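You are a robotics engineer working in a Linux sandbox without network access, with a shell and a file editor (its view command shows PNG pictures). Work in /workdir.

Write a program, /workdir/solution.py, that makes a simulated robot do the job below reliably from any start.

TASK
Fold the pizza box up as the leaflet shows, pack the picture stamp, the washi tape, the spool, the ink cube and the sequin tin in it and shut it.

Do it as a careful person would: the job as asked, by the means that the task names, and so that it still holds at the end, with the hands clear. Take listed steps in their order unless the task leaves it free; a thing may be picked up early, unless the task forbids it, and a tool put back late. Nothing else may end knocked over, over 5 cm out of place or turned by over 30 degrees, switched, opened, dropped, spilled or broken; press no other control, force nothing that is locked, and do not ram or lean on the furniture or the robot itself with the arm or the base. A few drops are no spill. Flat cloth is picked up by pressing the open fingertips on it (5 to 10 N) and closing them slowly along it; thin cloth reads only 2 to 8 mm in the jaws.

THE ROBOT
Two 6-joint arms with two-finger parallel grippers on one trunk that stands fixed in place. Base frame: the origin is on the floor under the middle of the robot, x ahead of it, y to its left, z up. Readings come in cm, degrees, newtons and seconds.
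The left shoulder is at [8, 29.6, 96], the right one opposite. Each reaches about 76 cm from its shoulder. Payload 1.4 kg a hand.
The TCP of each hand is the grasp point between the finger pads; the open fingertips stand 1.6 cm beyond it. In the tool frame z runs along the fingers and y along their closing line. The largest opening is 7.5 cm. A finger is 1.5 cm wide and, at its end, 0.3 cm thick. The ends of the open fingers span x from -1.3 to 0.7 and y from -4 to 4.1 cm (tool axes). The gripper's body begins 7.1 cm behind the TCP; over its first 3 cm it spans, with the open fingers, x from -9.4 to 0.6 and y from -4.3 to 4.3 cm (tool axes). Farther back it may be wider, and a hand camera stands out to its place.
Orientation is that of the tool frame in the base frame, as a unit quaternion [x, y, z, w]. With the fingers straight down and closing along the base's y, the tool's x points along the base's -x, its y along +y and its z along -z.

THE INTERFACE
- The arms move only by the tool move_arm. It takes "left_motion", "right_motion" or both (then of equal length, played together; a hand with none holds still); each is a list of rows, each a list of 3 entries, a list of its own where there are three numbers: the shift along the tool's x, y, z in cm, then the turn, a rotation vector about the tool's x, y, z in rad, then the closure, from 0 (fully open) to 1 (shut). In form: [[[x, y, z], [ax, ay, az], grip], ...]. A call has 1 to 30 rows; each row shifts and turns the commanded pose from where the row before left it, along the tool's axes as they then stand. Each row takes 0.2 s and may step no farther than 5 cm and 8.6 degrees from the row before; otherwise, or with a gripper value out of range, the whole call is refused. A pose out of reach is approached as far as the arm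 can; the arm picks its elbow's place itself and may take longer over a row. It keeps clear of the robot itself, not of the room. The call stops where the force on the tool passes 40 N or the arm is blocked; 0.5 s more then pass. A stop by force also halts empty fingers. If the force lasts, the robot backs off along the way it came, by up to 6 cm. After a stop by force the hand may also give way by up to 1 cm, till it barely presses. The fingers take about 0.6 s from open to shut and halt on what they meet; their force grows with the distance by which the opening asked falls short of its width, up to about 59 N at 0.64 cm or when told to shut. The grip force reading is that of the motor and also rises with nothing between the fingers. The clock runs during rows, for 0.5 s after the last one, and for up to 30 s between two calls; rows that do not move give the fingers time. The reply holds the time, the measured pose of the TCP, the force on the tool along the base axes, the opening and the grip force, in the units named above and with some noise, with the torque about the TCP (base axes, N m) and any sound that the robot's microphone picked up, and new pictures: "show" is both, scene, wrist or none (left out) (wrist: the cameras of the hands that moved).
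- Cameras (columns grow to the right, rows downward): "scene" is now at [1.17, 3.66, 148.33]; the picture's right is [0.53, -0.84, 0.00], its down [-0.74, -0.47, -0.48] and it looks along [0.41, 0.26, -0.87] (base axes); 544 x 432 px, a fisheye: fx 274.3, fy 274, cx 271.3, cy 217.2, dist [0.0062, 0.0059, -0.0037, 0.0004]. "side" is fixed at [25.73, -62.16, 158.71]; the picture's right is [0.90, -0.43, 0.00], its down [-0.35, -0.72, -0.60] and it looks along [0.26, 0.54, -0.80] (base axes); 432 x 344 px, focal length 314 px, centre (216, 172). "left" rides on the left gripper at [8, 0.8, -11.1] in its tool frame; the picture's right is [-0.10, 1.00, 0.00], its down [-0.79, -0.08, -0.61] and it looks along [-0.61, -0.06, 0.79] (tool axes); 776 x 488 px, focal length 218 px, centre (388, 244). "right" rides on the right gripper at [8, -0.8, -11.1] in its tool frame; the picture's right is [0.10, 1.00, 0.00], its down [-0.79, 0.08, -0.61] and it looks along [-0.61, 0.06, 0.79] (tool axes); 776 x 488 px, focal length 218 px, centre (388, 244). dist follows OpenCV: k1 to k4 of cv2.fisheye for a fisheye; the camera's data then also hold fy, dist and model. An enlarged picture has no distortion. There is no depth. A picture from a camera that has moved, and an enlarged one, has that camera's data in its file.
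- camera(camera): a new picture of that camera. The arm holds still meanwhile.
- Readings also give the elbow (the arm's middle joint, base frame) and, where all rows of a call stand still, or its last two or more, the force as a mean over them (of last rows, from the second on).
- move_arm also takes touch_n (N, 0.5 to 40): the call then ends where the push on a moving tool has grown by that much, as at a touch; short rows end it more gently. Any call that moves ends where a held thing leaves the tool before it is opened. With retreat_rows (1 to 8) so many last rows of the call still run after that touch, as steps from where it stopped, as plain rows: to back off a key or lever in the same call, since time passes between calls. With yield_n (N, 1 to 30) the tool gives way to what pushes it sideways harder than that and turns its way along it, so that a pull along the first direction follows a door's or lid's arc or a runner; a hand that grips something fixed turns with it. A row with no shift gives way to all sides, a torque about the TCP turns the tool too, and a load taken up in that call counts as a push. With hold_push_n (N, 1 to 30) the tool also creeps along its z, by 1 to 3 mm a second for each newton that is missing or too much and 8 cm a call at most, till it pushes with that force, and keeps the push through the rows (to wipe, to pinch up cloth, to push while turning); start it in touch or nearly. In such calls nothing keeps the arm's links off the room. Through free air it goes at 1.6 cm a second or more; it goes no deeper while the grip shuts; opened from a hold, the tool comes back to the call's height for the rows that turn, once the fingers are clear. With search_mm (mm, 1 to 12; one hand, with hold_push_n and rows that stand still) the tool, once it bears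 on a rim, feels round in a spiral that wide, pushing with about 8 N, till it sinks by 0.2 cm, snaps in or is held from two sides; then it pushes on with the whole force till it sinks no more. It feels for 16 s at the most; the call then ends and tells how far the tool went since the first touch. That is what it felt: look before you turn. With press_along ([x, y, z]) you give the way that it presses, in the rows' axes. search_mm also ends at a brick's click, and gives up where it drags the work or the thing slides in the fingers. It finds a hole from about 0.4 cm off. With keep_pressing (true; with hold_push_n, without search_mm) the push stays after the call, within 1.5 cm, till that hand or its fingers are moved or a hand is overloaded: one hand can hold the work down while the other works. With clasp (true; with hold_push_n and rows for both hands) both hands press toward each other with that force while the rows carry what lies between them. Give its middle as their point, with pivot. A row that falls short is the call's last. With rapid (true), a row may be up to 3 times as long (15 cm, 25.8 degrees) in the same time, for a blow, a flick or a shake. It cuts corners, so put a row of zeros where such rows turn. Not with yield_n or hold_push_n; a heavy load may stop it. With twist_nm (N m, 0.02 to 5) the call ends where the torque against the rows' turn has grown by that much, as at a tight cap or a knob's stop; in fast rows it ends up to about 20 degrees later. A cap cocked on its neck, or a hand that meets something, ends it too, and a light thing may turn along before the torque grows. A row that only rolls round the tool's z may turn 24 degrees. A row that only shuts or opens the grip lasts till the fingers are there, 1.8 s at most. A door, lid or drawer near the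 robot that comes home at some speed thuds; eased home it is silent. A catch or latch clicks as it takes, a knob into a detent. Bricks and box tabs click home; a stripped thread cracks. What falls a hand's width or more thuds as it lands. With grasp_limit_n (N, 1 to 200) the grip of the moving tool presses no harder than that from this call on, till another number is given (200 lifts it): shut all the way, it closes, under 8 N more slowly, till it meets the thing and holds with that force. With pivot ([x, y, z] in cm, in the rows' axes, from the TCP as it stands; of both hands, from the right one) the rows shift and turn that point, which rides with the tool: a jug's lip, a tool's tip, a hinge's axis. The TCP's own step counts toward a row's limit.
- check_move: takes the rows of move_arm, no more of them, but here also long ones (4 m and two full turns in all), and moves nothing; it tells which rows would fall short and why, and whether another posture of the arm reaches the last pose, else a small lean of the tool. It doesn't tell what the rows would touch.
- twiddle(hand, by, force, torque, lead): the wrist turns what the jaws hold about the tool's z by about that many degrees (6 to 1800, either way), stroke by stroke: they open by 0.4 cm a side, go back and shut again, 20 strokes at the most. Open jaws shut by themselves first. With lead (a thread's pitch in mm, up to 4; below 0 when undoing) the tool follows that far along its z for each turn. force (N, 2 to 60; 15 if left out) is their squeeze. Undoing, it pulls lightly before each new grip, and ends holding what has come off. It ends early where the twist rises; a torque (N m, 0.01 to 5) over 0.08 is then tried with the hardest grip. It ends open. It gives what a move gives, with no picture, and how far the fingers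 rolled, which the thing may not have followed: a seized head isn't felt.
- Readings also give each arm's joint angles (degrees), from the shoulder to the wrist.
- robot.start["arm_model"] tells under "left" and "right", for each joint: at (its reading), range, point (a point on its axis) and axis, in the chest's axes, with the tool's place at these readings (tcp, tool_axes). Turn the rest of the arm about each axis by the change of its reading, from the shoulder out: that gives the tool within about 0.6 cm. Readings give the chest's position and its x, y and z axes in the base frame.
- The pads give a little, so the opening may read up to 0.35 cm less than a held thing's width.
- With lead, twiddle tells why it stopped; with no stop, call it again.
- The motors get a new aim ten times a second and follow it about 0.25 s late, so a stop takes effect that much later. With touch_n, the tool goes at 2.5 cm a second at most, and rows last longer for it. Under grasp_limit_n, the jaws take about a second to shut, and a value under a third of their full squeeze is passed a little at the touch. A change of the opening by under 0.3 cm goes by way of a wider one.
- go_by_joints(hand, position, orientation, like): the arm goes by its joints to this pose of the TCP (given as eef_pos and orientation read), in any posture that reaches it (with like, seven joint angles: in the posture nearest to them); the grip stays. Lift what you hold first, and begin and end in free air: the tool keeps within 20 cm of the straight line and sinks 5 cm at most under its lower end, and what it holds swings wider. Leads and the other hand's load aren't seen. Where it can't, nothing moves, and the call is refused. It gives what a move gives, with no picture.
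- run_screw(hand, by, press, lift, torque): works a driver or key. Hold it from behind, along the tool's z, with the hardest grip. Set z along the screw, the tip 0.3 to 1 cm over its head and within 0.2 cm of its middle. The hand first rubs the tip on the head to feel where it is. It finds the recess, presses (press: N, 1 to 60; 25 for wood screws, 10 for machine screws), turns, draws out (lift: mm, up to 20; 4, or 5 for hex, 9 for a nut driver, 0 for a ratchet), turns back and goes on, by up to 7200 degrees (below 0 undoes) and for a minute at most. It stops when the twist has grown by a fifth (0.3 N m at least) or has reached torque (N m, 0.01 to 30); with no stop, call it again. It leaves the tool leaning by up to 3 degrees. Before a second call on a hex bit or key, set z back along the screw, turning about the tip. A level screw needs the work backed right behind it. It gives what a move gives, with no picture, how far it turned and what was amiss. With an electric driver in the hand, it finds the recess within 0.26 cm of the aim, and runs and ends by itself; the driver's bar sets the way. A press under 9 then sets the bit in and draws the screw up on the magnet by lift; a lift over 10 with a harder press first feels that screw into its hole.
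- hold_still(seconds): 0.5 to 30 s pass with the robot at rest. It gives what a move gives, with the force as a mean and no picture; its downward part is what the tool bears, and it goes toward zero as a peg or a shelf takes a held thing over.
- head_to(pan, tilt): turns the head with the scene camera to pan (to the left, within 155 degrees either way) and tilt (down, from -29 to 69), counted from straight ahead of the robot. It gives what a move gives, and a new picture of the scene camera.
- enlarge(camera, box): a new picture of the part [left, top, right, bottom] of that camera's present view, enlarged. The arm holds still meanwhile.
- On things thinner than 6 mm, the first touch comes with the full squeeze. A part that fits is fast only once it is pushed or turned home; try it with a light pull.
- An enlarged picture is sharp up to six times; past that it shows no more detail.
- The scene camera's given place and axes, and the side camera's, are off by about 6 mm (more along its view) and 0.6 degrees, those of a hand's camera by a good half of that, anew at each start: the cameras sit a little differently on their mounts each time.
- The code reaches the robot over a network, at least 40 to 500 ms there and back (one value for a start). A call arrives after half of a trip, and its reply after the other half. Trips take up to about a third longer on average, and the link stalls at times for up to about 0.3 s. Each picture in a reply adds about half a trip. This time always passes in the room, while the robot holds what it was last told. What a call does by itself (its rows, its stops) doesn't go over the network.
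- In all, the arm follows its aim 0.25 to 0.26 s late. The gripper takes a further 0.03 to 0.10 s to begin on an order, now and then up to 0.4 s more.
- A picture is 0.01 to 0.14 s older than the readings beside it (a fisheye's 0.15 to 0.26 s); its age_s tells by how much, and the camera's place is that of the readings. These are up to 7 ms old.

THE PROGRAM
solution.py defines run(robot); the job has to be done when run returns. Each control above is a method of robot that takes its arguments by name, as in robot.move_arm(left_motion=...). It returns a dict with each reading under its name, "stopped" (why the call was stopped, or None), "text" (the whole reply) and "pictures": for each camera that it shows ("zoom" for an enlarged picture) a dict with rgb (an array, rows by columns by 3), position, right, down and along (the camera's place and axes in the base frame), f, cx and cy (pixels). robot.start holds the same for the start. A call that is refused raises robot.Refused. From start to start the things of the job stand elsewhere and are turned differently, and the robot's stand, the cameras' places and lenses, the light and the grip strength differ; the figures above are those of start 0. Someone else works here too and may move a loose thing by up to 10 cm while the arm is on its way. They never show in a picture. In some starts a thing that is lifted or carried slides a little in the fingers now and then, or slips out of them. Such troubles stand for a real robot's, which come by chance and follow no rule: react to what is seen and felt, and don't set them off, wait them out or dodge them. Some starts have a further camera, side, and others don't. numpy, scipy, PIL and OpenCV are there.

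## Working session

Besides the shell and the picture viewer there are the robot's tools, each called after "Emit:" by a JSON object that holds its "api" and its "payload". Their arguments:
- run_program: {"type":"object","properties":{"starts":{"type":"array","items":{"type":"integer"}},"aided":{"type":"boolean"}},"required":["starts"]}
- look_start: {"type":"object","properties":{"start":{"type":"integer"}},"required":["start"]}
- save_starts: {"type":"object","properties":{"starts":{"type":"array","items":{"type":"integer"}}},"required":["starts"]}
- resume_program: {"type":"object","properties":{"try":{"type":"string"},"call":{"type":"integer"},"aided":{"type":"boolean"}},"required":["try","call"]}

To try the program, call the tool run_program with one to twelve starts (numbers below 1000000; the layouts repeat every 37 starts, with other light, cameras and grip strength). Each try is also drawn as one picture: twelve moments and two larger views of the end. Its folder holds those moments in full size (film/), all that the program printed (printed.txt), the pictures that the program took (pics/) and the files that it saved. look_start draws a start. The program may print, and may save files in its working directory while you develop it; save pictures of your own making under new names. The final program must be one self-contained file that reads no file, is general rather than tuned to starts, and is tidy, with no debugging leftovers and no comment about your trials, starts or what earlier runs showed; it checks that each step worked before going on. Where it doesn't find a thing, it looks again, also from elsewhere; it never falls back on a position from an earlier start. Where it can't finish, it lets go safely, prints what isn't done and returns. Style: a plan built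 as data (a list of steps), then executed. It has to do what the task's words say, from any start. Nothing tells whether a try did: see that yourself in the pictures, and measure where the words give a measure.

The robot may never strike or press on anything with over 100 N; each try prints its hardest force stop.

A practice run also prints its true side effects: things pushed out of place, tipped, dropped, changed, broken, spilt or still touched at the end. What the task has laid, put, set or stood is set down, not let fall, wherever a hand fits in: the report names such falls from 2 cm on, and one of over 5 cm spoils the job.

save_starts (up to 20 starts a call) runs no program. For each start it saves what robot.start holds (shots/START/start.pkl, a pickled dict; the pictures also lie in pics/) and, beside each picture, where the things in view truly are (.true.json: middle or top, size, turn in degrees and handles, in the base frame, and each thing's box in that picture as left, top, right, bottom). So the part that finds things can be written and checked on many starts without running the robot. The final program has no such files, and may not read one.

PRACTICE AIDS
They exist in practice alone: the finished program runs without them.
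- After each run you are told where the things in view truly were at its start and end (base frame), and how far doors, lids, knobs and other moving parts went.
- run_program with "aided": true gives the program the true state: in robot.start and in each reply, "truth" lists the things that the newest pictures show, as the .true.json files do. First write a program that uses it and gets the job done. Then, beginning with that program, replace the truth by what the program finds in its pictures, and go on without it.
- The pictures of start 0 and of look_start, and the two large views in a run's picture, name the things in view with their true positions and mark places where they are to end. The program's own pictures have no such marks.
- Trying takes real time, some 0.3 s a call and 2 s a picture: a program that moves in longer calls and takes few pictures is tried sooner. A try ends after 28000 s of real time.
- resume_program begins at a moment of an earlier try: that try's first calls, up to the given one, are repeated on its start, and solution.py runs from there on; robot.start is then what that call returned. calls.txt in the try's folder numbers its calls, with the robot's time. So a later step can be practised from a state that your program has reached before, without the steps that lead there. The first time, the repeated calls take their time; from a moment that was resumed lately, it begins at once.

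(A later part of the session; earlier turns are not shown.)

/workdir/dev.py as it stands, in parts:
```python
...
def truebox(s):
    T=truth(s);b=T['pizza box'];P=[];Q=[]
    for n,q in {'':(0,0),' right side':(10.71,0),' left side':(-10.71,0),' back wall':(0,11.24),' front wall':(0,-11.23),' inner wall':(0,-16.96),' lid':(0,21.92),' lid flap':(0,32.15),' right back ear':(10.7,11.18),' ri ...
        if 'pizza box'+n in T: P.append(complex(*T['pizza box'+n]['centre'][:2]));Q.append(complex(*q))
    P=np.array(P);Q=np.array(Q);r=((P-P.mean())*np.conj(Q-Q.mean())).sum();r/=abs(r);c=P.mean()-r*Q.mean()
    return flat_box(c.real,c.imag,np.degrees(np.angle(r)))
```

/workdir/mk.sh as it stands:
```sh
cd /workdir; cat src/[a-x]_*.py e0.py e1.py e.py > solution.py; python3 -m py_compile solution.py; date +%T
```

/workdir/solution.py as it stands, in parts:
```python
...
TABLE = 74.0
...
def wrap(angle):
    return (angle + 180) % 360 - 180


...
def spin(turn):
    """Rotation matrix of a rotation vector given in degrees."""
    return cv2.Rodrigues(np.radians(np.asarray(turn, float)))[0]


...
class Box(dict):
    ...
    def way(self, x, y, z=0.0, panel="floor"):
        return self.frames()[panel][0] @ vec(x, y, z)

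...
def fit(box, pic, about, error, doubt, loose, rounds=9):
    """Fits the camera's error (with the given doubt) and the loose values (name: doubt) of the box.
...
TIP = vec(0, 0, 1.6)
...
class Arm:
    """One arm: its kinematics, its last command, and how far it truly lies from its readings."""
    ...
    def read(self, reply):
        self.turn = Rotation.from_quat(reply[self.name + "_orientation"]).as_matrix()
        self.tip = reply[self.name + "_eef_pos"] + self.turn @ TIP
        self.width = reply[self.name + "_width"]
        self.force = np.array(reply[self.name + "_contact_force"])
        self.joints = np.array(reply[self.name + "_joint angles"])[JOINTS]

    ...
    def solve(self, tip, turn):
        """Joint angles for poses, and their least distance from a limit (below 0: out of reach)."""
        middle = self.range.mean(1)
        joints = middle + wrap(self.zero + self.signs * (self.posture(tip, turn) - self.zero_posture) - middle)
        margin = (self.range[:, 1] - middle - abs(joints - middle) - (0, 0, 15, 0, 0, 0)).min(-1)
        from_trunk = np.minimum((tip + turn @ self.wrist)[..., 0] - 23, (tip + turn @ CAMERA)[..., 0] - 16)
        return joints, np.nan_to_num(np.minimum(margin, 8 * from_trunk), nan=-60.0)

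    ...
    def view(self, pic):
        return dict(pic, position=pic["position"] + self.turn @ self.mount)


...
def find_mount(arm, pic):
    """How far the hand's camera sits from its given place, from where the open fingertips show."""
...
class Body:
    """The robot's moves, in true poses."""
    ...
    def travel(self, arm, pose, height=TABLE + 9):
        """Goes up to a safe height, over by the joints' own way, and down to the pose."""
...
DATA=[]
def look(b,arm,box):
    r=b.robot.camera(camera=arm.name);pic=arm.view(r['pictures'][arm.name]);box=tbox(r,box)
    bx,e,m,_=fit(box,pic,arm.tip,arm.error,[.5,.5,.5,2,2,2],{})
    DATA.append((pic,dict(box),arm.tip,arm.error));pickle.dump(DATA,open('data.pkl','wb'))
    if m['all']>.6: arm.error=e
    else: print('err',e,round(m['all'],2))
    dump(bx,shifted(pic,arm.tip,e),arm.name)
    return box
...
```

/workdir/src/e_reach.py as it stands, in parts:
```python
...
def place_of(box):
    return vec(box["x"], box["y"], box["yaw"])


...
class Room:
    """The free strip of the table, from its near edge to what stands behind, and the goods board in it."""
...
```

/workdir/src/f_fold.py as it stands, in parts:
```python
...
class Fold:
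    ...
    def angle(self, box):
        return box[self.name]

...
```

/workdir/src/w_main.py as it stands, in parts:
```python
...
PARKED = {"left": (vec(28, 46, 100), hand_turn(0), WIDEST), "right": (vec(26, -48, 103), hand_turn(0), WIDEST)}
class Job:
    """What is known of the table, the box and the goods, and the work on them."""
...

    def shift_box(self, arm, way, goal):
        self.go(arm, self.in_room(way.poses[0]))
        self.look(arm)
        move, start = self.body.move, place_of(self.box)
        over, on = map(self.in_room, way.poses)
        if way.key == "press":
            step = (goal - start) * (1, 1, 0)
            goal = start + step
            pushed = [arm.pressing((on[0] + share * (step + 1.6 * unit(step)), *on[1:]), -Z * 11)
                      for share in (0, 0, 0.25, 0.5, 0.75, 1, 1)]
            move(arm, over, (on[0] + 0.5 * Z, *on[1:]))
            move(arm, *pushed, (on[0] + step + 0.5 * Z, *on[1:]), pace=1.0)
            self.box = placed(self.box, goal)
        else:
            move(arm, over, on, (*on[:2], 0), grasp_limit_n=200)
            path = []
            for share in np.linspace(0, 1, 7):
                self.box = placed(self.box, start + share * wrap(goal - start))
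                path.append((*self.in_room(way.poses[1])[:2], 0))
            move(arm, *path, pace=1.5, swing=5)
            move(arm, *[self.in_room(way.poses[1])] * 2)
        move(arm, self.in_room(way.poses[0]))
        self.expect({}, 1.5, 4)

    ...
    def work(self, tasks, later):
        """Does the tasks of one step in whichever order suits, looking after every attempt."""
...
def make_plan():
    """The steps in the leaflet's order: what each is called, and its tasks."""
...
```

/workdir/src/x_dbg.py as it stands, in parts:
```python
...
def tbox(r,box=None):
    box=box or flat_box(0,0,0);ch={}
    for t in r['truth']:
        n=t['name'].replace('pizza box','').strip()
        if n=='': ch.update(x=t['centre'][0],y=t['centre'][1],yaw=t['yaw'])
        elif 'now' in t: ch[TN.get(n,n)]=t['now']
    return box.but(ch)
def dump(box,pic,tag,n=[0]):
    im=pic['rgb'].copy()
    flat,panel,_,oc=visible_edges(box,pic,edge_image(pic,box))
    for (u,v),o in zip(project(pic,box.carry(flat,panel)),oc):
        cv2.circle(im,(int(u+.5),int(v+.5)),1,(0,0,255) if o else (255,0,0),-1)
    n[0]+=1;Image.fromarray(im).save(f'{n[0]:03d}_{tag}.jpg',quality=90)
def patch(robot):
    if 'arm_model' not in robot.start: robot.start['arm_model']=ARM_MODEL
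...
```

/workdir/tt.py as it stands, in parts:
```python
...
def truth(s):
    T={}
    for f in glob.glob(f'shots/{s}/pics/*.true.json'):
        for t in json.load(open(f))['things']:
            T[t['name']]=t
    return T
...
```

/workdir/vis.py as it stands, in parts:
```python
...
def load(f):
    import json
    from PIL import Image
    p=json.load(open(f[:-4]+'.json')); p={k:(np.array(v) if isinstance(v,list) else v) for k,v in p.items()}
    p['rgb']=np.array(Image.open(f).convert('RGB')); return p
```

```bash
cd /workdir && cat tt.py vis.py v.py lg.py mont.py; ls start0/pics; ls shots/8 shots/8/pics; python3 -c "
from tt import truth
import json
T=truth(8)
for k,v in T.items(): print(k,{a:b for a,b in v.items() if a not in ('name',)})
"
```

```text
import json,glob,pickle
def truth(s):
    T={}
    for f in glob.glob(f'shots/{s}/pics/*.true.json'):
        for t in json.load(open(f))['things']:
            T[t['name']]=t
    return T
if __name__=='__main__':
  names=set()
  for s in range(37):
    T=truth(s); names|=set(T)
    d=pickle.load(open(f'shots/{s}/start.pkl','rb'))
    b=T['pizza box'];g=T.get('goods board',{})
    print(s,b['centre'],b['size'],b['yaw'],'| board',g.get('centre'),g.get('size'),g.get('yaw'),'|',list(d['pictures']),d['chest position'],d['head pan, tilt'],len(T))
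  print(names)
import numpy as np, cv2
def project(pic,P):
    P=np.asarray(P,float)-pic['position']
    x=P@np.asarray(pic['right']);y=P@np.asarray(pic['down']);z=P@np.asarray(pic['along'])
    if pic.get('model')=='fisheye':
        r=np.hypot(x,y)+1e-9;t=np.arctan2(r,z);k=pic['dist']
        s=t*(1+k[0]*t**2+k[1]*t**4+k[2]*t**6+k[3]*t**8)/r
        return np.stack([pic['cx']+pic['f']*x*s,pic['cy']+pic['fy']*y*s],-1)
    z=np.maximum(z,1e-3)
    return np.stack([pic['cx']+pic['f']*x/z,pic['cy']+pic['f']*y/z],-1)
def top(pic,z=74,xr=(0,95),yr=(-75,65),s=3):
    X,Y=np.meshgrid(np.arange(xr[1],xr[0],-1/s),np.arange(yr[1],yr[0],-1/s),indexing='ij')
    uv=project(pic,np.stack([X,Y,0*X+z],-1)).astype(np.float32)
    return cv2.remap(pic['rgb'],uv[...,0],uv[...,1],cv2.INTER_LINEAR)
def load(f):
    import json
    from PIL import Image
    p=json.load(open(f[:-4]+'.json')); p={k:(np.array(v) if isinstance(v,list) else v) for k,v in p.items()}
    p['rgb']=np.array(Image.open(f).convert('RGB')); return p
import sys,glob,os
from PIL import Image, ImageDraw
# v.py cam cols crop(l,t,r,b|0) scale [idx...]   newest run unless RUN set
run=os.environ.get('RUN'); run=sorted(glob.glob(f'runs/{run}_*' if run else 'runs/*'),key=os.path.getmtime)[-1]
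fs=[f for c in sys.argv[1].split(',') for f in glob.glob(f'{run}/pics/*_{c}.png') if '/000_' not in f]
fs.sort(key=lambda f:int(os.path.basename(f).split('_')[0]))
print(run,len(fs))
if len(sys.argv)>5: fs=[fs[int(i)] for i in sys.argv[5:]]
ims=[Image.open(f).convert('RGB') for f in fs]
if sys.argv[3]!='0': ims=[i.crop(tuple(map(int,sys.argv[3].split(',')))) if i.width>700 else i for i in ims]
w=int(sys.argv[4]); ims=[i.resize((w,i.height*w//i.width),Image.LANCZOS) for i in ims]
cols=min(int(sys.argv[2]),len(ims));H=max(i.height for i in ims)
M=Image.new('RGB',(w*cols,H*((len(ims)+cols-1)//cols)))
for k,i in enumerate(ims):
    ImageDraw.Draw(i).text((3,3),os.path.basename(fs[k]),fill=(255,255,0)); M.paste(i,(w*(k%cols),H*(k//cols)))
M.save('pics/m.png')
from dev import *
import sys
exec(open('src/x_dbg.py').read())
L=pickle.load(open(f'runs/{sys.argv[1]}/log.pkl','rb'));n=sys.argv[2]
for i,(r,c) in list(enumerate(L))[int(sys.argv[3]):int(sys.argv[4])]:
    T=Rotation.from_quat(r[n+'_orientation']).as_matrix();t=r[n+'_eef_pos']+T@TIP
    print(i,t.round(1),(t-c[n][0]).round(1),np.round(r[n+'_contact_force']),r[n+'_width'],r[n+'_grasp_force']," ".join(f"{k} {v:.0f}" for k,v in tbox(r).items() if k in sys.argv[5:]),tbox(r)["x"],tbox(r)["y"],(r["stopped"] or "")[:18])
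import sys
from PIL import Image, ImageDraw
def mont(files,out,cols=3,w=None):
    ims=[Image.open(f).convert('RGB') for f in files]
    if w: ims=[i.resize((w,int(i.height*w/i.width)),Image.LANCZOS) for i in ims]
    W=max(i.width for i in ims);H=max(i.height for i in ims)
    cols=min(cols,len(ims))
    M=Image.new('RGB',(W*cols,H*((len(ims)+cols-1)//cols)))
    for k,i in enumerate(ims):
        ImageDraw.Draw(i).text((3,3),files[k].split('/')[-1],fill=(255,255,0))
        M.paste(i,(W*(k%cols),H*(k//cols)))
    M.save(out)
if __name__=='__main__':
    mont(sys.argv[3:],'pics/m.png',int(sys.argv[1]),int(sys.argv[2]))
000_left.json
000_left.png
000_right.json
000_right.png
000_scene.json
000_scene.png
000_side.json
000_side.png
shots/8:
pics
start.pkl

shots/8/pics:
000_left.json
000_left.png
000_left.true.json
000_right.json
000_right.png
000_right.true.json
000_scene.json
000_scene.png
000_scene.true.json
000_side.json
000_side.png
000_side.true.json
pizza box {'centre': [39.3, -10.4, 74.1], 'size': [16.3, 17.3, 0.3], 'yaw': 179.0, 'tilt': 0, 'foot_top_z': [74.0, 74.3], 'box': [0, 206, 92, 277]}
picture stamp {'centre': [46.9, 28.5, 75.9], 'size': [5.0, 3.6, 2.2], 'yaw': -79.0, 'tilt': 0, 'foot_top_z': [74.8, 77.0], 'box': [212, 257, 250, 280]}
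pizza box inside {'top': [39.3, -10.6, 74.3], 'size': [13.6, 13.6], 'yaw': 179.0}
washi tape {'centre': [56.1, 29.5, 75.7], 'size': [4.2, 4.2, 1.8], 'yaw': -85.0, 'tilt': 0, 'foot_top_z': [74.8, 76.6], 'box': [246, 286, 262, 300]}
spool {'centre': [52.2, 21.7, 76.3], 'size': [3.8, 3.8, 3.0], 'yaw': -85.0, 'tilt': 0, 'foot_top_z': [74.8, 77.8], 'box': [198, 277, 227, 300]}
ink cube {'centre': [42.6, 20.6, 75.8], 'size': [3.4, 3.4, 2.0], 'yaw': -94.0, 'tilt': 0, 'foot_top_z': [74.8, 76.8], 'box': [160, 245, 196, 265]}
sequin tin {'centre': [37.8, 27.6, 75.9], 'size': [4.4, 4.4, 2.2], 'yaw': -85.0, 'tilt': 0, 'foot_top_z': [74.8, 77.0], 'box': [180, 219, 217, 246]}
pizza box right side {'centre': [28.6, -10.2, 74.1], 'moves': 'turns', 'axis': [0.02, 1.0, 0.0], 'pivot': [31.2, -10.2, 74.1], 'now': -0.0, 'shut_open': [90.0, 0.0]}
pizza box right front ear {'centre': [28.9, 1.1, 74.1], 'handles': [[29.3, 3.3, 74.1]], 'moves': 'turns', 'axis': [1.0, -0.02, 0.0], 'pivot': [28.7, -1.9, 74.1], 'now': -0.0, 'shut_open': [90.0, 0.0], 'box': [0, 177, 34, 203]}
pizza box front wall {'centre': [39.6, 0.8, 74.1], 'moves': 'turns', 'axis': [1.0, -0.02, 0.0], 'pivot': [39.5, -1.7, 74.1], 'now': -0.0, 'shut_open': [90.0, 0.0], 'box': [0, 202, 120, 274]}
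pizza box wall top {'centre': [39.6, 3.7, 74.1], 'moves': 'turns', 'axis': [1.0, -0.02, 0.0], 'pivot': [39.6, 3.4, 74.1], 'now': -0.0, 'shut_open': [90.0, 0.0], 'box': [34, 204, 119, 271]}
pizza box right back ear {'centre': [28.4, -21.4, 74.1], 'handles': [[28.8, -23.6, 74.1]], 'moves': 'turns', 'axis': [-1.0, 0.02, 0.0], 'pivot': [28.4, -18.5, 74.1], 'now': 0.0, 'shut_open': [90.0, 0.0]}
pizza box inner wall {'centre': [39.7, 6.6, 74.1], 'handles': [[39.7, 8.3, 74.1]], 'moves': 'turns', 'axis': [1.0, -0.02, 0.0], 'pivot': [39.6, 4.0, 74.1], 'now': -0.0, 'shut_open': [90.0, 0.0], 'box': [38, 204, 144, 271]}
pizza box back wall {'centre': [39.1, -21.6, 74.1], 'moves': 'turns', 'axis': [-1.0, 0.02, 0.0], 'pivot': [39.1, -19.1, 74.1], 'now': -0.0, 'shut_open': [90.0, 0.0], 'box': [0, 271, 10, 277]}
pizza box left side {'centre': [50.0, -10.6, 74.1], 'moves': 'turns', 'axis': [-0.02, -1.0, 0.0], 'pivot': [47.5, -10.6, 74.1], 'now': -0.0, 'shut_open': [90.0, 0.0], 'box': [13, 273, 114, 292]}
pizza box left front ear {'centre': [50.3, 0.6, 74.1], 'handles': [[49.3, 2.9, 74.1]], 'moves': 'turns', 'axis': [1.0, -0.02, 0.0], 'pivot': [50.3, -2.3, 74.1], 'now': -0.0, 'shut_open': [90.0, 0.0], 'box': [93, 272, 136, 288]}
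```

View /workdir/start0/pics/000_scene.png

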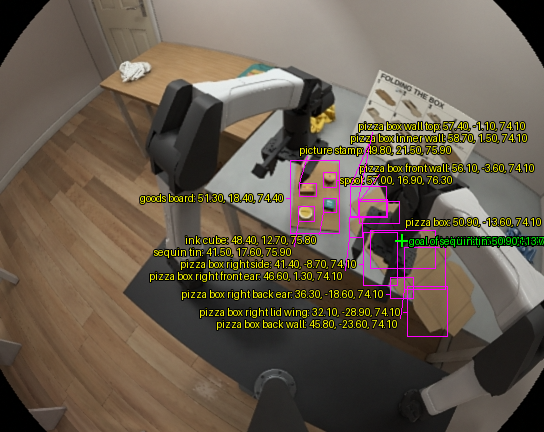

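```bash
cd /workdir && cat >> src/w_main.py <<'EOF'
def run(robot):
    job, plan = Job(robot), make_plan()
    finished = 0
    try:
        job.survey()
        for title, tasks in plan:
            job.work(tasks, [task for _, later in plan[finished + 1:finished + 2] for task in later])
            finished += 1
            print("done:", title)
    except (Trouble, robot.Refused) as trouble:
        print(f"stopped, as {trouble}; not done:", ", ".join(title for title, _ in plan[finished:]))
    job.let_go()
EOF
python3 - <<'EOF'
s=open('/workdir/src/w_main.py').read()
s=s.replace('''    def shift_box(self, arm, way, goal):''','''    def let_go(self):
        if self.busy:
            self.body.travel(self.busy, PARKED[self.busy.name], TABLE + 26)

    def shift_box(self, arm, way, goal):''')
open('/workdir/src/w_main.py','w').write(s)
EOF
cat > e0.py <<'EOF'
LOG=[];DATA=[]
_note=Body.note
def note(s,r):
    _note(s,r);LOG.append(({k:v for k,v in r.items() if k!='pictures'},{a.name:a.command for a in s.arms}))
    if r['stopped'] or 'out of reach' in r['text']: print('  !!',len(LOG),str(r['stopped'])[:40],[l[:100] for l in r['text'].split('\n') if 'out of reach' in l])
    for l in r['text'].split('\n'):
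        if 'sound' in l or 'click' in l or 'heard' in l or 'thud' in l: print('  ))',len(LOG),l[:100])
Body.note=note
def flush():
    pickle.dump(LOG,open('log.pkl','wb'));pickle.dump(DATA,open('data.pkl','wb'))
def jpg(pic): return dict(pic,rgb=cv2.imencode('.jpg',pic['rgb'],[1,97])[1])
NEAR={(51,-14):33,(39,-10):23.5}
def tboard(T):
    P=np.array([complex(*T[n]['centre'][:2]) for n in ('picture stamp','washi tape','spool','ink cube','sequin tin') if n in T])
    Q=np.array([q for n,q in zip(('picture stamp','washi tape','spool','ink cube','sequin tin'),(-3.4,-3.7+9.2j,3.8+4.5j,3.9-5j,-3.4-9.3j)) if n in T])
    r=((P-P.mean())*np.conj(Q-Q.mean())).sum();r/=abs(r);c=P.mean()-r*Q.mean()
    return (c.real,c.imag,np.degrees(np.angle(r)))
def calib(job,arm):
    pic=job.robot.enlarge(camera=arm.name,box=[300,165,476,275])['pictures']['zoom']
    m=find_mount(arm,pic);print('mount',arm.name,m)
    if m is not None: arm.mount=m
def tsurvey(job):
    r=job.robot.start
    job.box=tbox(r);T={t['name']:t for t in r['truth']}
    near=NEAR.get((round(job.box['x']),round(job.box['y'])),job.box['x']-16)
    job.room=Room(near,near+35,tboard(T));print('room',near,np.round(job.room.board,1))
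def tlook(job,arm):
    if not arm.mount.any() and arm.width>7.4: calib(job,arm)
    r=job.robot.camera(camera=arm.name);job.body.note(r)
    pic=arm.view(r['pictures'][arm.name]);exp=job.box;e0=arm.error
    job.box=tbox(r,job.box)
    _,arm.error,m,_=fit(job.box,pic,arm.tip,arm.error,[.5,.5,.5,2,2,2],{})
    DATA.append(dict(pic=jpg(pic),box=dict(job.box),expected=dict(exp),tip=arm.tip,turn=arm.turn,error=arm.error,before=e0,arm=arm.name,truth=r['truth'],call=len(LOG),width=arm.width,joints=arm.joints))
    ch=' '.join(f'{k} {job.box[k]:.1f}' if k in('x','y') else f'{k} {job.box[k]:.0f}' for k in job.box if abs(wrap(job.box[k]-LAST.get(k,0)))>(.45 if k in('x','y') else 1.5))
    for k in job.box:
        if abs(wrap(job.box[k]-LAST.get(k,0)))>(.45 if k in('x','y') else 1.5): LAST[k]=job.box[k]
    if ch or m.get('all',0)<.5: print(f" L{len(DATA)-1} c{len(LOG)} t{r['clock']:.0f} {arm.name[0]} m{m.get('all',0):.1f}",ch.replace('right ','R').replace('left ','L').replace('front e','fe').replace('back e','be'))
LAST={}
Job.survey=tsurvey;Job.look=tlook
_sb=Job.shift_box
def sb(job,arm,way,goal):
    print('shift',arm.name,way.key,place_of(job.box).round(0),goal.round(0));_sb(job,arm,way,goal)
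Job.shift_box=sb
EOF
cat > e.py <<'EOF'
_run=run
def run(robot):
    try: _run(robot)
    finally: flush()
EOF
echo 'cd /workdir; cat src/[a-x]_*.py e0.py e.py > solution.py; python3 -m py_compile solution.py; date +%T' > mk.sh
cat > sim.py <<'EOF'
from dev import *
import dev,sys
G=vars(dev)
exec(open('src/x_dbg.py').read(),G);exec(open('e0.py').read(),G)
class Fake:
    class Refused(Exception): pass
    def __init__(s,n):
        s.start=pickle.load(open(f'shots/{n}/start.pkl','rb'));s.start['truth']=list(truth(n).values())
        s.arms={a:Arm(a,s.start) for a in('left','right')};s.r=dict(s.start,stopped=None,text='');s.clock=0;s.bad=0
    def move_arm(s,**k):
        r=s.r=dict(s.r)
        for n,a in s.arms.items():
            rows=k.get(n+'_motion')
            if not rows: continue
            p=np.array(r[n+'_eef_pos']);R=Rotation.from_quat(r[n+'_orientation']).as_matrix();worst=99
            for sh,tu,g in rows:
                assert np.linalg.norm(sh)<=5.0 and np.degrees(np.linalg.norm(tu))<=8.6,(sh,tu)
                p=p+R@sh;R=R@spin(np.degrees(tu));j,m=a.solve(p+R@TIP,R)
                if m<worst: worst=m;w=(p.round(0),j.round(0))
            if worst<-14 and V: print('   margin',n,worst.round(0),*w)
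            s.bad+=worst<-14
            r[n+'_eef_pos']=p;r[n+'_orientation']=Rotation.from_matrix(R).as_quat();r[n+'_width']=7.5*(1-g)
            if m>-50: r[n+'_joint angles']=np.insert(j,2,0)
        s.clock+=.2*len(rows or [0]*len(k.get('left_motion',[])))+.8
        return r
def look(job,arm): job.robot.clock+=.5
Job.look=look
V=len(sys.argv)==2
Body.note=G['_note']
for n in map(int,sys.argv[1:]) if len(sys.argv)>1 else range(37):
    out=[];t=time.time()
    if not V: G['print']=lambda *a:out.append(' '.join(map(str,a)))
    def survey(job):
        G['tsurvey'](job);job.box=truebox(n)
        near={0:33,1:33,5:38,10:33,14:24,8:23.5,35:18}.get(n,np.clip(job.box['x']-16,18,38));job.room.near=near;job.room.far=near+35
    Job.survey=survey
    f=Fake(n);G['run'](f)
    print(n,f'cpu {time.time()-t:.0f} clock {f.clock:.0f} bad {f.bad}',''.join('|' if o[:4]=='done' else o[6]+('p' if 'press' in o else 'c') if o[:5]=='shift' else '' if o[:4]=='room' else ' '+o[:50] for o in out))
EOF
python3 sim.py 8
```

```text
room 23.5 [ 47.3  25.  -84.8]
done: stand the sides up
shift left (0, 1, 0) [ 39. -10. 179.] [ 37.  -7. 179.]
done: turn the ears in
done: crease the inner wall
done: raise the front wall
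done: roll the inner wall into its slots
done: stand the wings and the flap up
8 cpu 3 clock 562 bad 0 
```

```bash
cd /workdir && time python3 sim.py; sh mk.sh
```

```text
0 cpu 4 clock 569 bad 1 |rc||||rc|
1 cpu 4 clock 561 bad 1 rc|||||rc|
2 cpu 2 clock 551 bad 0 ||||||
3 cpu 4 clock 587 bad 0 |rc||||lc|
4 cpu 2 clock 548 bad 1 ||||||
5 cpu 5 clock 578 bad 1 rc|rc||||rc|
6 cpu 3 clock 548 bad 1 rc||||||
7 cpu 3 clock 559 bad 1 |rc|||||
8 cpu 3 clock 562 bad 0 |lc|||||
9 cpu 4 clock 571 bad 1 |rc||||rc|
10 cpu 3 clock 547 bad 1 rc||||||
11 cpu 3 clock 550 bad 0 |rc|||||
12 cpu 3 clock 570 bad 0 lc||||||
13 cpu 3 clock 559 bad 1 |rc|||||
14 cpu 3 clock 563 bad 0 |lc|||||
15 cpu 3 clock 546 bad 1 rc||||||
16 cpu 4 clock 574 bad 1 |rc||||rc|
17 cpu 5 clock 571 bad 0 rprc|||||rc|
18 cpu 3 clock 548 bad 1 rc||||||
19 cpu 3 clock 552 bad 1 |||||rc|
20 cpu 2 clock 551 bad 0 ||||||
21 cpu 2 clock 549 bad 0 ||||||
22 cpu 3 clock 552 bad 2 rc||||||
23 cpu 3 clock 556 bad 1 |rc|||||
24 cpu 3 clock 555 bad 1 |rc|||||
25 cpu 3 clock 555 bad 1 rc||||||
26 cpu 4 clock 572 bad 1 |rc||||rc|
27 cpu 2 clock 542 bad 1 ||||||
28 cpu 3 clock 558 bad 0 rc||||||
29 cpu 4 clock 579 bad 0 |lc||||lc|
30 cpu 3 clock 561 bad 0 rc||||||
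31 cpu 3 clock 563 bad 0 |rc|||||
32 cpu 3 clock 547 bad 1 rc||||||
33 cpu 4 clock 579 bad 0 |lc||||rc|
34 cpu 2 clock 541 bad 1 ||||||
35 cpu 3 clock 555 bad 1 rc||||||
36 cpu 4 clock 567 bad 1 rc|||||rc|
15:00:22
real	1m59.761s
user	1m54.523s
sys	0m4.858s
```

Emit:
{"api": "run_program", "payload": {"starts": [8,0], "aided": true}}

```text
start 8: the program crashed; ended at 4 s after 3 calls; force stops 0; side effects: none; picture: runs/034_start8/film.png
truly, at the start (base frame, cm): pizza box middle [39.3, -10.4, 74.1], turned 179.0 degrees; picture stamp middle [46.9, 28.5, 75.9], turned -79.0 degrees; pizza box inside top [39.3, -10.6, 74.3], turned 179.0 degrees; washi tape middle [56.1, 29.5, 75.7], turned -85.0 degrees; spool middle [52.2, 21.7, 76.3], turned -85.0 degrees; ink cube middle [42.6, 20.6, 75.8], turned -94.0 degrees; sequin tin middle [37.8, 27.6, 75.9], turned -85.0 degrees; pizza box right side middle [28.6, -10.2, 74.1], turned to -0.0 degrees (shut 90.0, open 0.0); pizza box right front ear middle [28.9, 1.1, 74.1], turned to -0.0 degrees (shut 90.0, open 0.0); pizza box front wall middle [39.6, 0.8, 74.1], turned to -0.0 degrees (shut 90.0, open 0.0); pizza box wall top middle [39.6, 3.7, 74.1], turned to -0.0 degrees (shut 90.0, open 0.0); pizza box right back ear middle [28.4, -21.4, 74.1], turned to 0.0 degrees (shut 90.0, open 0.0); pizza box inner wall middle [39.7, 6.6, 74.1], turned to -0.0 degrees (shut 90.0, open 0.0); pizza box back wall middle [39.1, -21.6, 74.1], turned to -0.0 degrees (shut 90.0, open 0.0); pizza box left side middle [50.0, -10.6, 74.1], turned to -0.0 degrees (shut 90.0, open 0.0); pizza box left front ear middle [50.3, 0.6, 74.1], turned to -0.0 degrees (shut 90.0, open 0.0)
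truly, at the end (base frame, cm): pizza box middle [39.3, -10.4, 74.1], turned 179.0 degrees; picture stamp middle [46.9, 28.5, 75.9], turned -79.0 degrees; pizza box inside top [39.3, -10.6, 74.3], turned 179.0 degrees; washi tape middle [56.1, 29.5, 75.7], turned -85.0 degrees; spool middle [52.2, 21.7, 76.3], turned -85.0 degrees; ink cube middle [42.6, 20.6, 75.8], turned -94.0 degrees; sequin tin middle [37.8, 27.6, 75.9], turned -85.0 degrees; pizza box right side middle [28.6, -10.2, 74.1], turned to -0.0 degrees (shut 90.0, open 0.0); pizza box right front ear middle [28.9, 1.1, 74.1], turned to -0.0 degrees (shut 90.0, open 0.0); pizza box right back ear middle [28.4, -21.4, 74.1], turned to 0.0 degrees (shut 90.0, open 0.0); pizza box front wall middle [39.6, 0.8, 74.1], turned to -0.0 degrees (shut 90.0, open 0.0); pizza box back wall middle [39.1, -21.6, 74.1], turned to -0.0 degrees (shut 90.0, open 0.0); pizza box wall top middle [39.6, 3.7, 74.1], turned to -0.0 degrees (shut 90.0, open 0.0); pizza box inner wall middle [39.7, 6.6, 74.1], turned to -0.0 degrees (shut 90.0, open 0.0); pizza box left side middle [50.0, -10.6, 74.1], turned to -0.0 degrees (shut 90.0, open 0.0); pizza box right lid wing middle [29.2, -32.5, 74.1], turned to 0.0 degrees (shut 90.0, open 0.0)
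truly, parts that move: pizza box right side turns from 90 (shut) to 0 (open) degrees: -0 at the start, -0 to -0 on the way, -0 at the end; pizza box right front ear turns from 90 (shut) to 0 (open) degrees: -0 at the start, -0 to -0 on the way, -0 at the end; pizza box front wall turns from 90 (shut) to 0 (open) degrees: -0 at the start, -0 to -0 on the way, -0 at the end; pizza box wall top turns from 90 (shut) to 0 (open) degrees: -0 at the start, -0 to -0 on the way, -0 at the end; pizza box right back ear turns from 90 (shut) to 0 (open) degrees: 0 at the start, 0 to 0 on the way, 0 at the end; pizza box inner wall turns from 90 (shut) to 0 (open) degrees: -0 at the start, -0 to -0 on the way, -0 at the end; pizza box back wall turns from 90 (shut) to 0 (open) degrees: -0 at the start, -0 to -0 on the way, -0 at the end; pizza box left side turns from 90 (shut) to 0 (open) degrees: -0 at the start, -0 to -0 on the way, -0 at the end
room 23.5 [ 47.3  25.  -84.8]
mount right [ 0.28 -0.09 -0.42]
Traceback (most recent call last):
  File "solution.py", line 1067, in run
    try: _run(robot)
         ~~~~^^^^^^^
  File "solution.py", line 987, in run
    job.work(tasks, [task for _, later in plan[finished + 1:finished + 2] for task in later])
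    ~~~~~~~~^^^^^^^^^^^^^^^^^^^^^^^^^^^^^^^^^^^^^^^^^^^^^^^^^^^^^^^^^^^^^^^^^^^^^^^^^^^^^^^^^
  File "solution.py", line 952, in work
    self.look(arm)
    ~~~~~~~~~^^^^^
  File "solution.py", line 1050, in tlook
    r=job.robot.camera(camera=arm.name);job.body.note(r)
                                        ~~~~~~~~~~~~~^^^
  File "solution.py", line 1025, in note
    _note(s,r);LOG.append(({k:v for k,v in r.items() if k!='pictures'},{a.name:a.command for a in s.arms}))
    ~~~~~^^^^^
  File "solution.py", line 432, in note
    arm.read(reply)
    ~~~~~~~~^^^^^^^
  File "solution.py", line 333, in read
    self.turn = Rotation.from_quat(reply[self.name + "_orientation"]).as_matrix()
                                   ~~~~~^^^^^^^^^^^^^^^^^^^^^^^^^^^^
KeyError: 'left_orientation'

start 0: the program crashed; ended at 4 s after 3 calls; force stops 0; side effects: none; picture: runs/034_start0/film.png
truly, at the start (base frame, cm): pizza box middle [50.9, -13.6, 74.1], turned 153.0 degrees; picture stamp middle [49.8, 21.5, 75.9], turned -59.0 degrees; pizza box inside top [50.9, -13.7, 74.3], turned 153.0 degrees; washi tape middle [58.1, 25.5, 75.7], turned -65.0 degrees; spool middle [57.0, 16.9, 76.3], turned -65.0 degrees; ink cube middle [48.4, 12.7, 75.8], turned -74.0 degrees; sequin tin middle [41.5, 17.6, 75.9], turned -65.0 degrees; goods board middle [51.3, 18.4, 74.4], turned -65.0 degrees; pizza box right side middle [41.4, -8.7, 74.1], turned to 0.0 degrees (shut 90.0, open 0.0); pizza box right back ear middle [36.3, -18.6, 74.1], turned to 0.0 degrees (shut 90.0, open 0.0); pizza box right front ear middle [46.6, 1.3, 74.1], turned to -0.0 degrees (shut 90.0, open 0.0); pizza box right lid wing middle [32.1, -28.9, 74.1], turned to 0.0 degrees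 (shut 90.0, open 0.0); pizza box back wall middle [45.8, -23.6, 74.1], turned to -0.0 degrees (shut 90.0, open 0.0); pizza box front wall middle [56.1, -3.6, 74.1], turned to -0.0 degrees (shut 90.0, open 0.0); pizza box inner wall middle [58.7, 1.5, 74.1], turned to -0.0 degrees (shut 90.0, open 0.0); pizza box wall top middle [57.4, -1.1, 74.1], turned to -0.0 degrees (shut 90.0, open 0.0)
truly, at the end (base frame, cm): pizza box middle [50.9, -13.6, 74.1], turned 153.0 degrees; picture stamp middle [49.8, 21.5, 75.9], turned -59.0 degrees; pizza box inside top [50.9, -13.7, 74.3], turned 153.0 degrees; washi tape middle [58.1, 25.5, 75.7], turned -65.0 degrees; spool middle [57.0, 16.9, 76.3], turned -65.0 degrees; ink cube middle [48.4, 12.7, 75.8], turned -74.0 degrees; sequin tin middle [41.5, 17.6, 75.9], turned -65.0 degrees; pizza box right side middle [41.4, -8.7, 74.1], turned to 0.0 degrees (shut 90.0, open 0.0); pizza box right back ear middle [36.3, -18.6, 74.1], turned to 0.0 degrees (shut 90.0, open 0.0); pizza box right front ear middle [46.6, 1.3, 74.1], turned to -0.0 degrees (shut 90.0, open 0.0); pizza box back wall middle [45.8, -23.6, 74.1], turned to -0.0 degrees (shut 90.0, open 0.0); pizza box front wall middle [56.1, -3.6, 74.1], turned to -0.0 degrees (shut 90.0, open 0.0); pizza box wall top middle [57.4, -1.1, 74.1], turned to -0.0 degrees (shut 90.0, open 0.0); pizza box inner wall middle [58.7, 1.5, 74.1], turned to -0.0 degrees (shut 90.0, open 0.0); pizza box left side middle [60.4, -18.5, 74.1], turned to -0.0 degrees (shut 90.0, open 0.0); pizza box right lid wing middle [32.1, -28.9, 74.1], turned to 0.0 degrees (shut 90.0, open 0.0)
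truly, parts that move: pizza box right side turns from 90 (shut) to 0 (open) degrees: 0 at the start, 0 to 0 on the way, 0 at the end; pizza box right back ear turns from 90 (shut) to 0 (open) degrees: 0 at the start, 0 to 0 on the way, 0 at the end; pizza box right front ear turns from 90 (shut) to 0 (open) degrees: -0 at the start, -0 to -0 on the way, -0 at the end; pizza box right lid wing turns from 90 (shut) to 0 (open) degrees: 0 at the start, 0 to 0 on the way, 0 at the end; pizza box back wall turns from 90 (shut) to 0 (open) degrees: -0 at the start, -0 to -0 on the way, -0 at the end; pizza box front wall turns from 90 (shut) to 0 (open) degrees: -0 at the start, -0 to -0 on the way, -0 at the end; pizza box inner wall turns from 90 (shut) to 0 (open) degrees: -0 at the start, -0 to -0 on the way, -0 at the end; pizza box wall top turns from 90 (shut) to 0 (open) degrees: -0 at the start, -0 to -0 on the way, -0 at the end
room 33 [ 51.3  18.4 -65.2]
mount right [ 0.25 -0.05 -0.47]
Traceback (most recent call last):
  File "solution.py", line 1067, in run
    try: _run(robot)
         ~~~~^^^^^^^
  File "solution.py", line 987, in run
    job.work(tasks, [task for _, later in plan[finished + 1:finished + 2] for task in later])
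    ~~~~~~~~^^^^^^^^^^^^^^^^^^^^^^^^^^^^^^^^^^^^^^^^^^^^^^^^^^^^^^^^^^^^^^^^^^^^^^^^^^^^^^^^^
  File "solution.py", line 952, in work
    self.look(arm)
    ~~~~~~~~~^^^^^
  File "solution.py", line 1050, in tlook
    r=job.robot.camera(camera=arm.name);job.body.note(r)
                                        ~~~~~~~~~~~~~^^^
  File "solution.py", line 1025, in note
    _note(s,r);LOG.append(({k:v for k,v in r.items() if k!='pictures'},{a.name:a.command for a in s.arms}))
    ~~~~~^^^^^
  File "solution.py", line 432, in note
    arm.read(reply)
    ~~~~~~~~^^^^^^^
  File "solution.py", line 333, in read
    self.turn = Rotation.from_quat(reply[self.name + "_orientation"]).as_matrix()
                                   ~~~~~^^^^^^^^^^^^^^^^^^^^^^^^^^^^
KeyError: 'left_orientation'
```

```bash
cd /workdir && python3 - <<'EOF'
s=open('e0.py').read()
s=s.replace("r=job.robot.camera(camera=arm.name);job.body.note(r)","r=job.robot.camera(camera=arm.name)")
s=s.replace("t{r['clock']:.0f}","t{job.body.reply['clock']:.0f}").replace("c{len(LOG)} t","c{CALLS[0]}/{len(LOG)} t")
s+='''CALLS=[0]
class Counted:
    def __init__(s,r): s.r=r;s.start=r.start;s.Refused=r.Refused;patch(r)
    def __getattr__(s,n):
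        CALLS[0]+=1;return getattr(s.r,n)
'''
open('e0.py','w').write(s)
EOF
cat > e.py <<'EOF'
_run=run
def run(robot):
    try: _run(Counted(robot))
    finally: flush();robot.head_to(pan=0,tilt=-25)
EOF
sh mk.sh
```

```text
15:01:00
```

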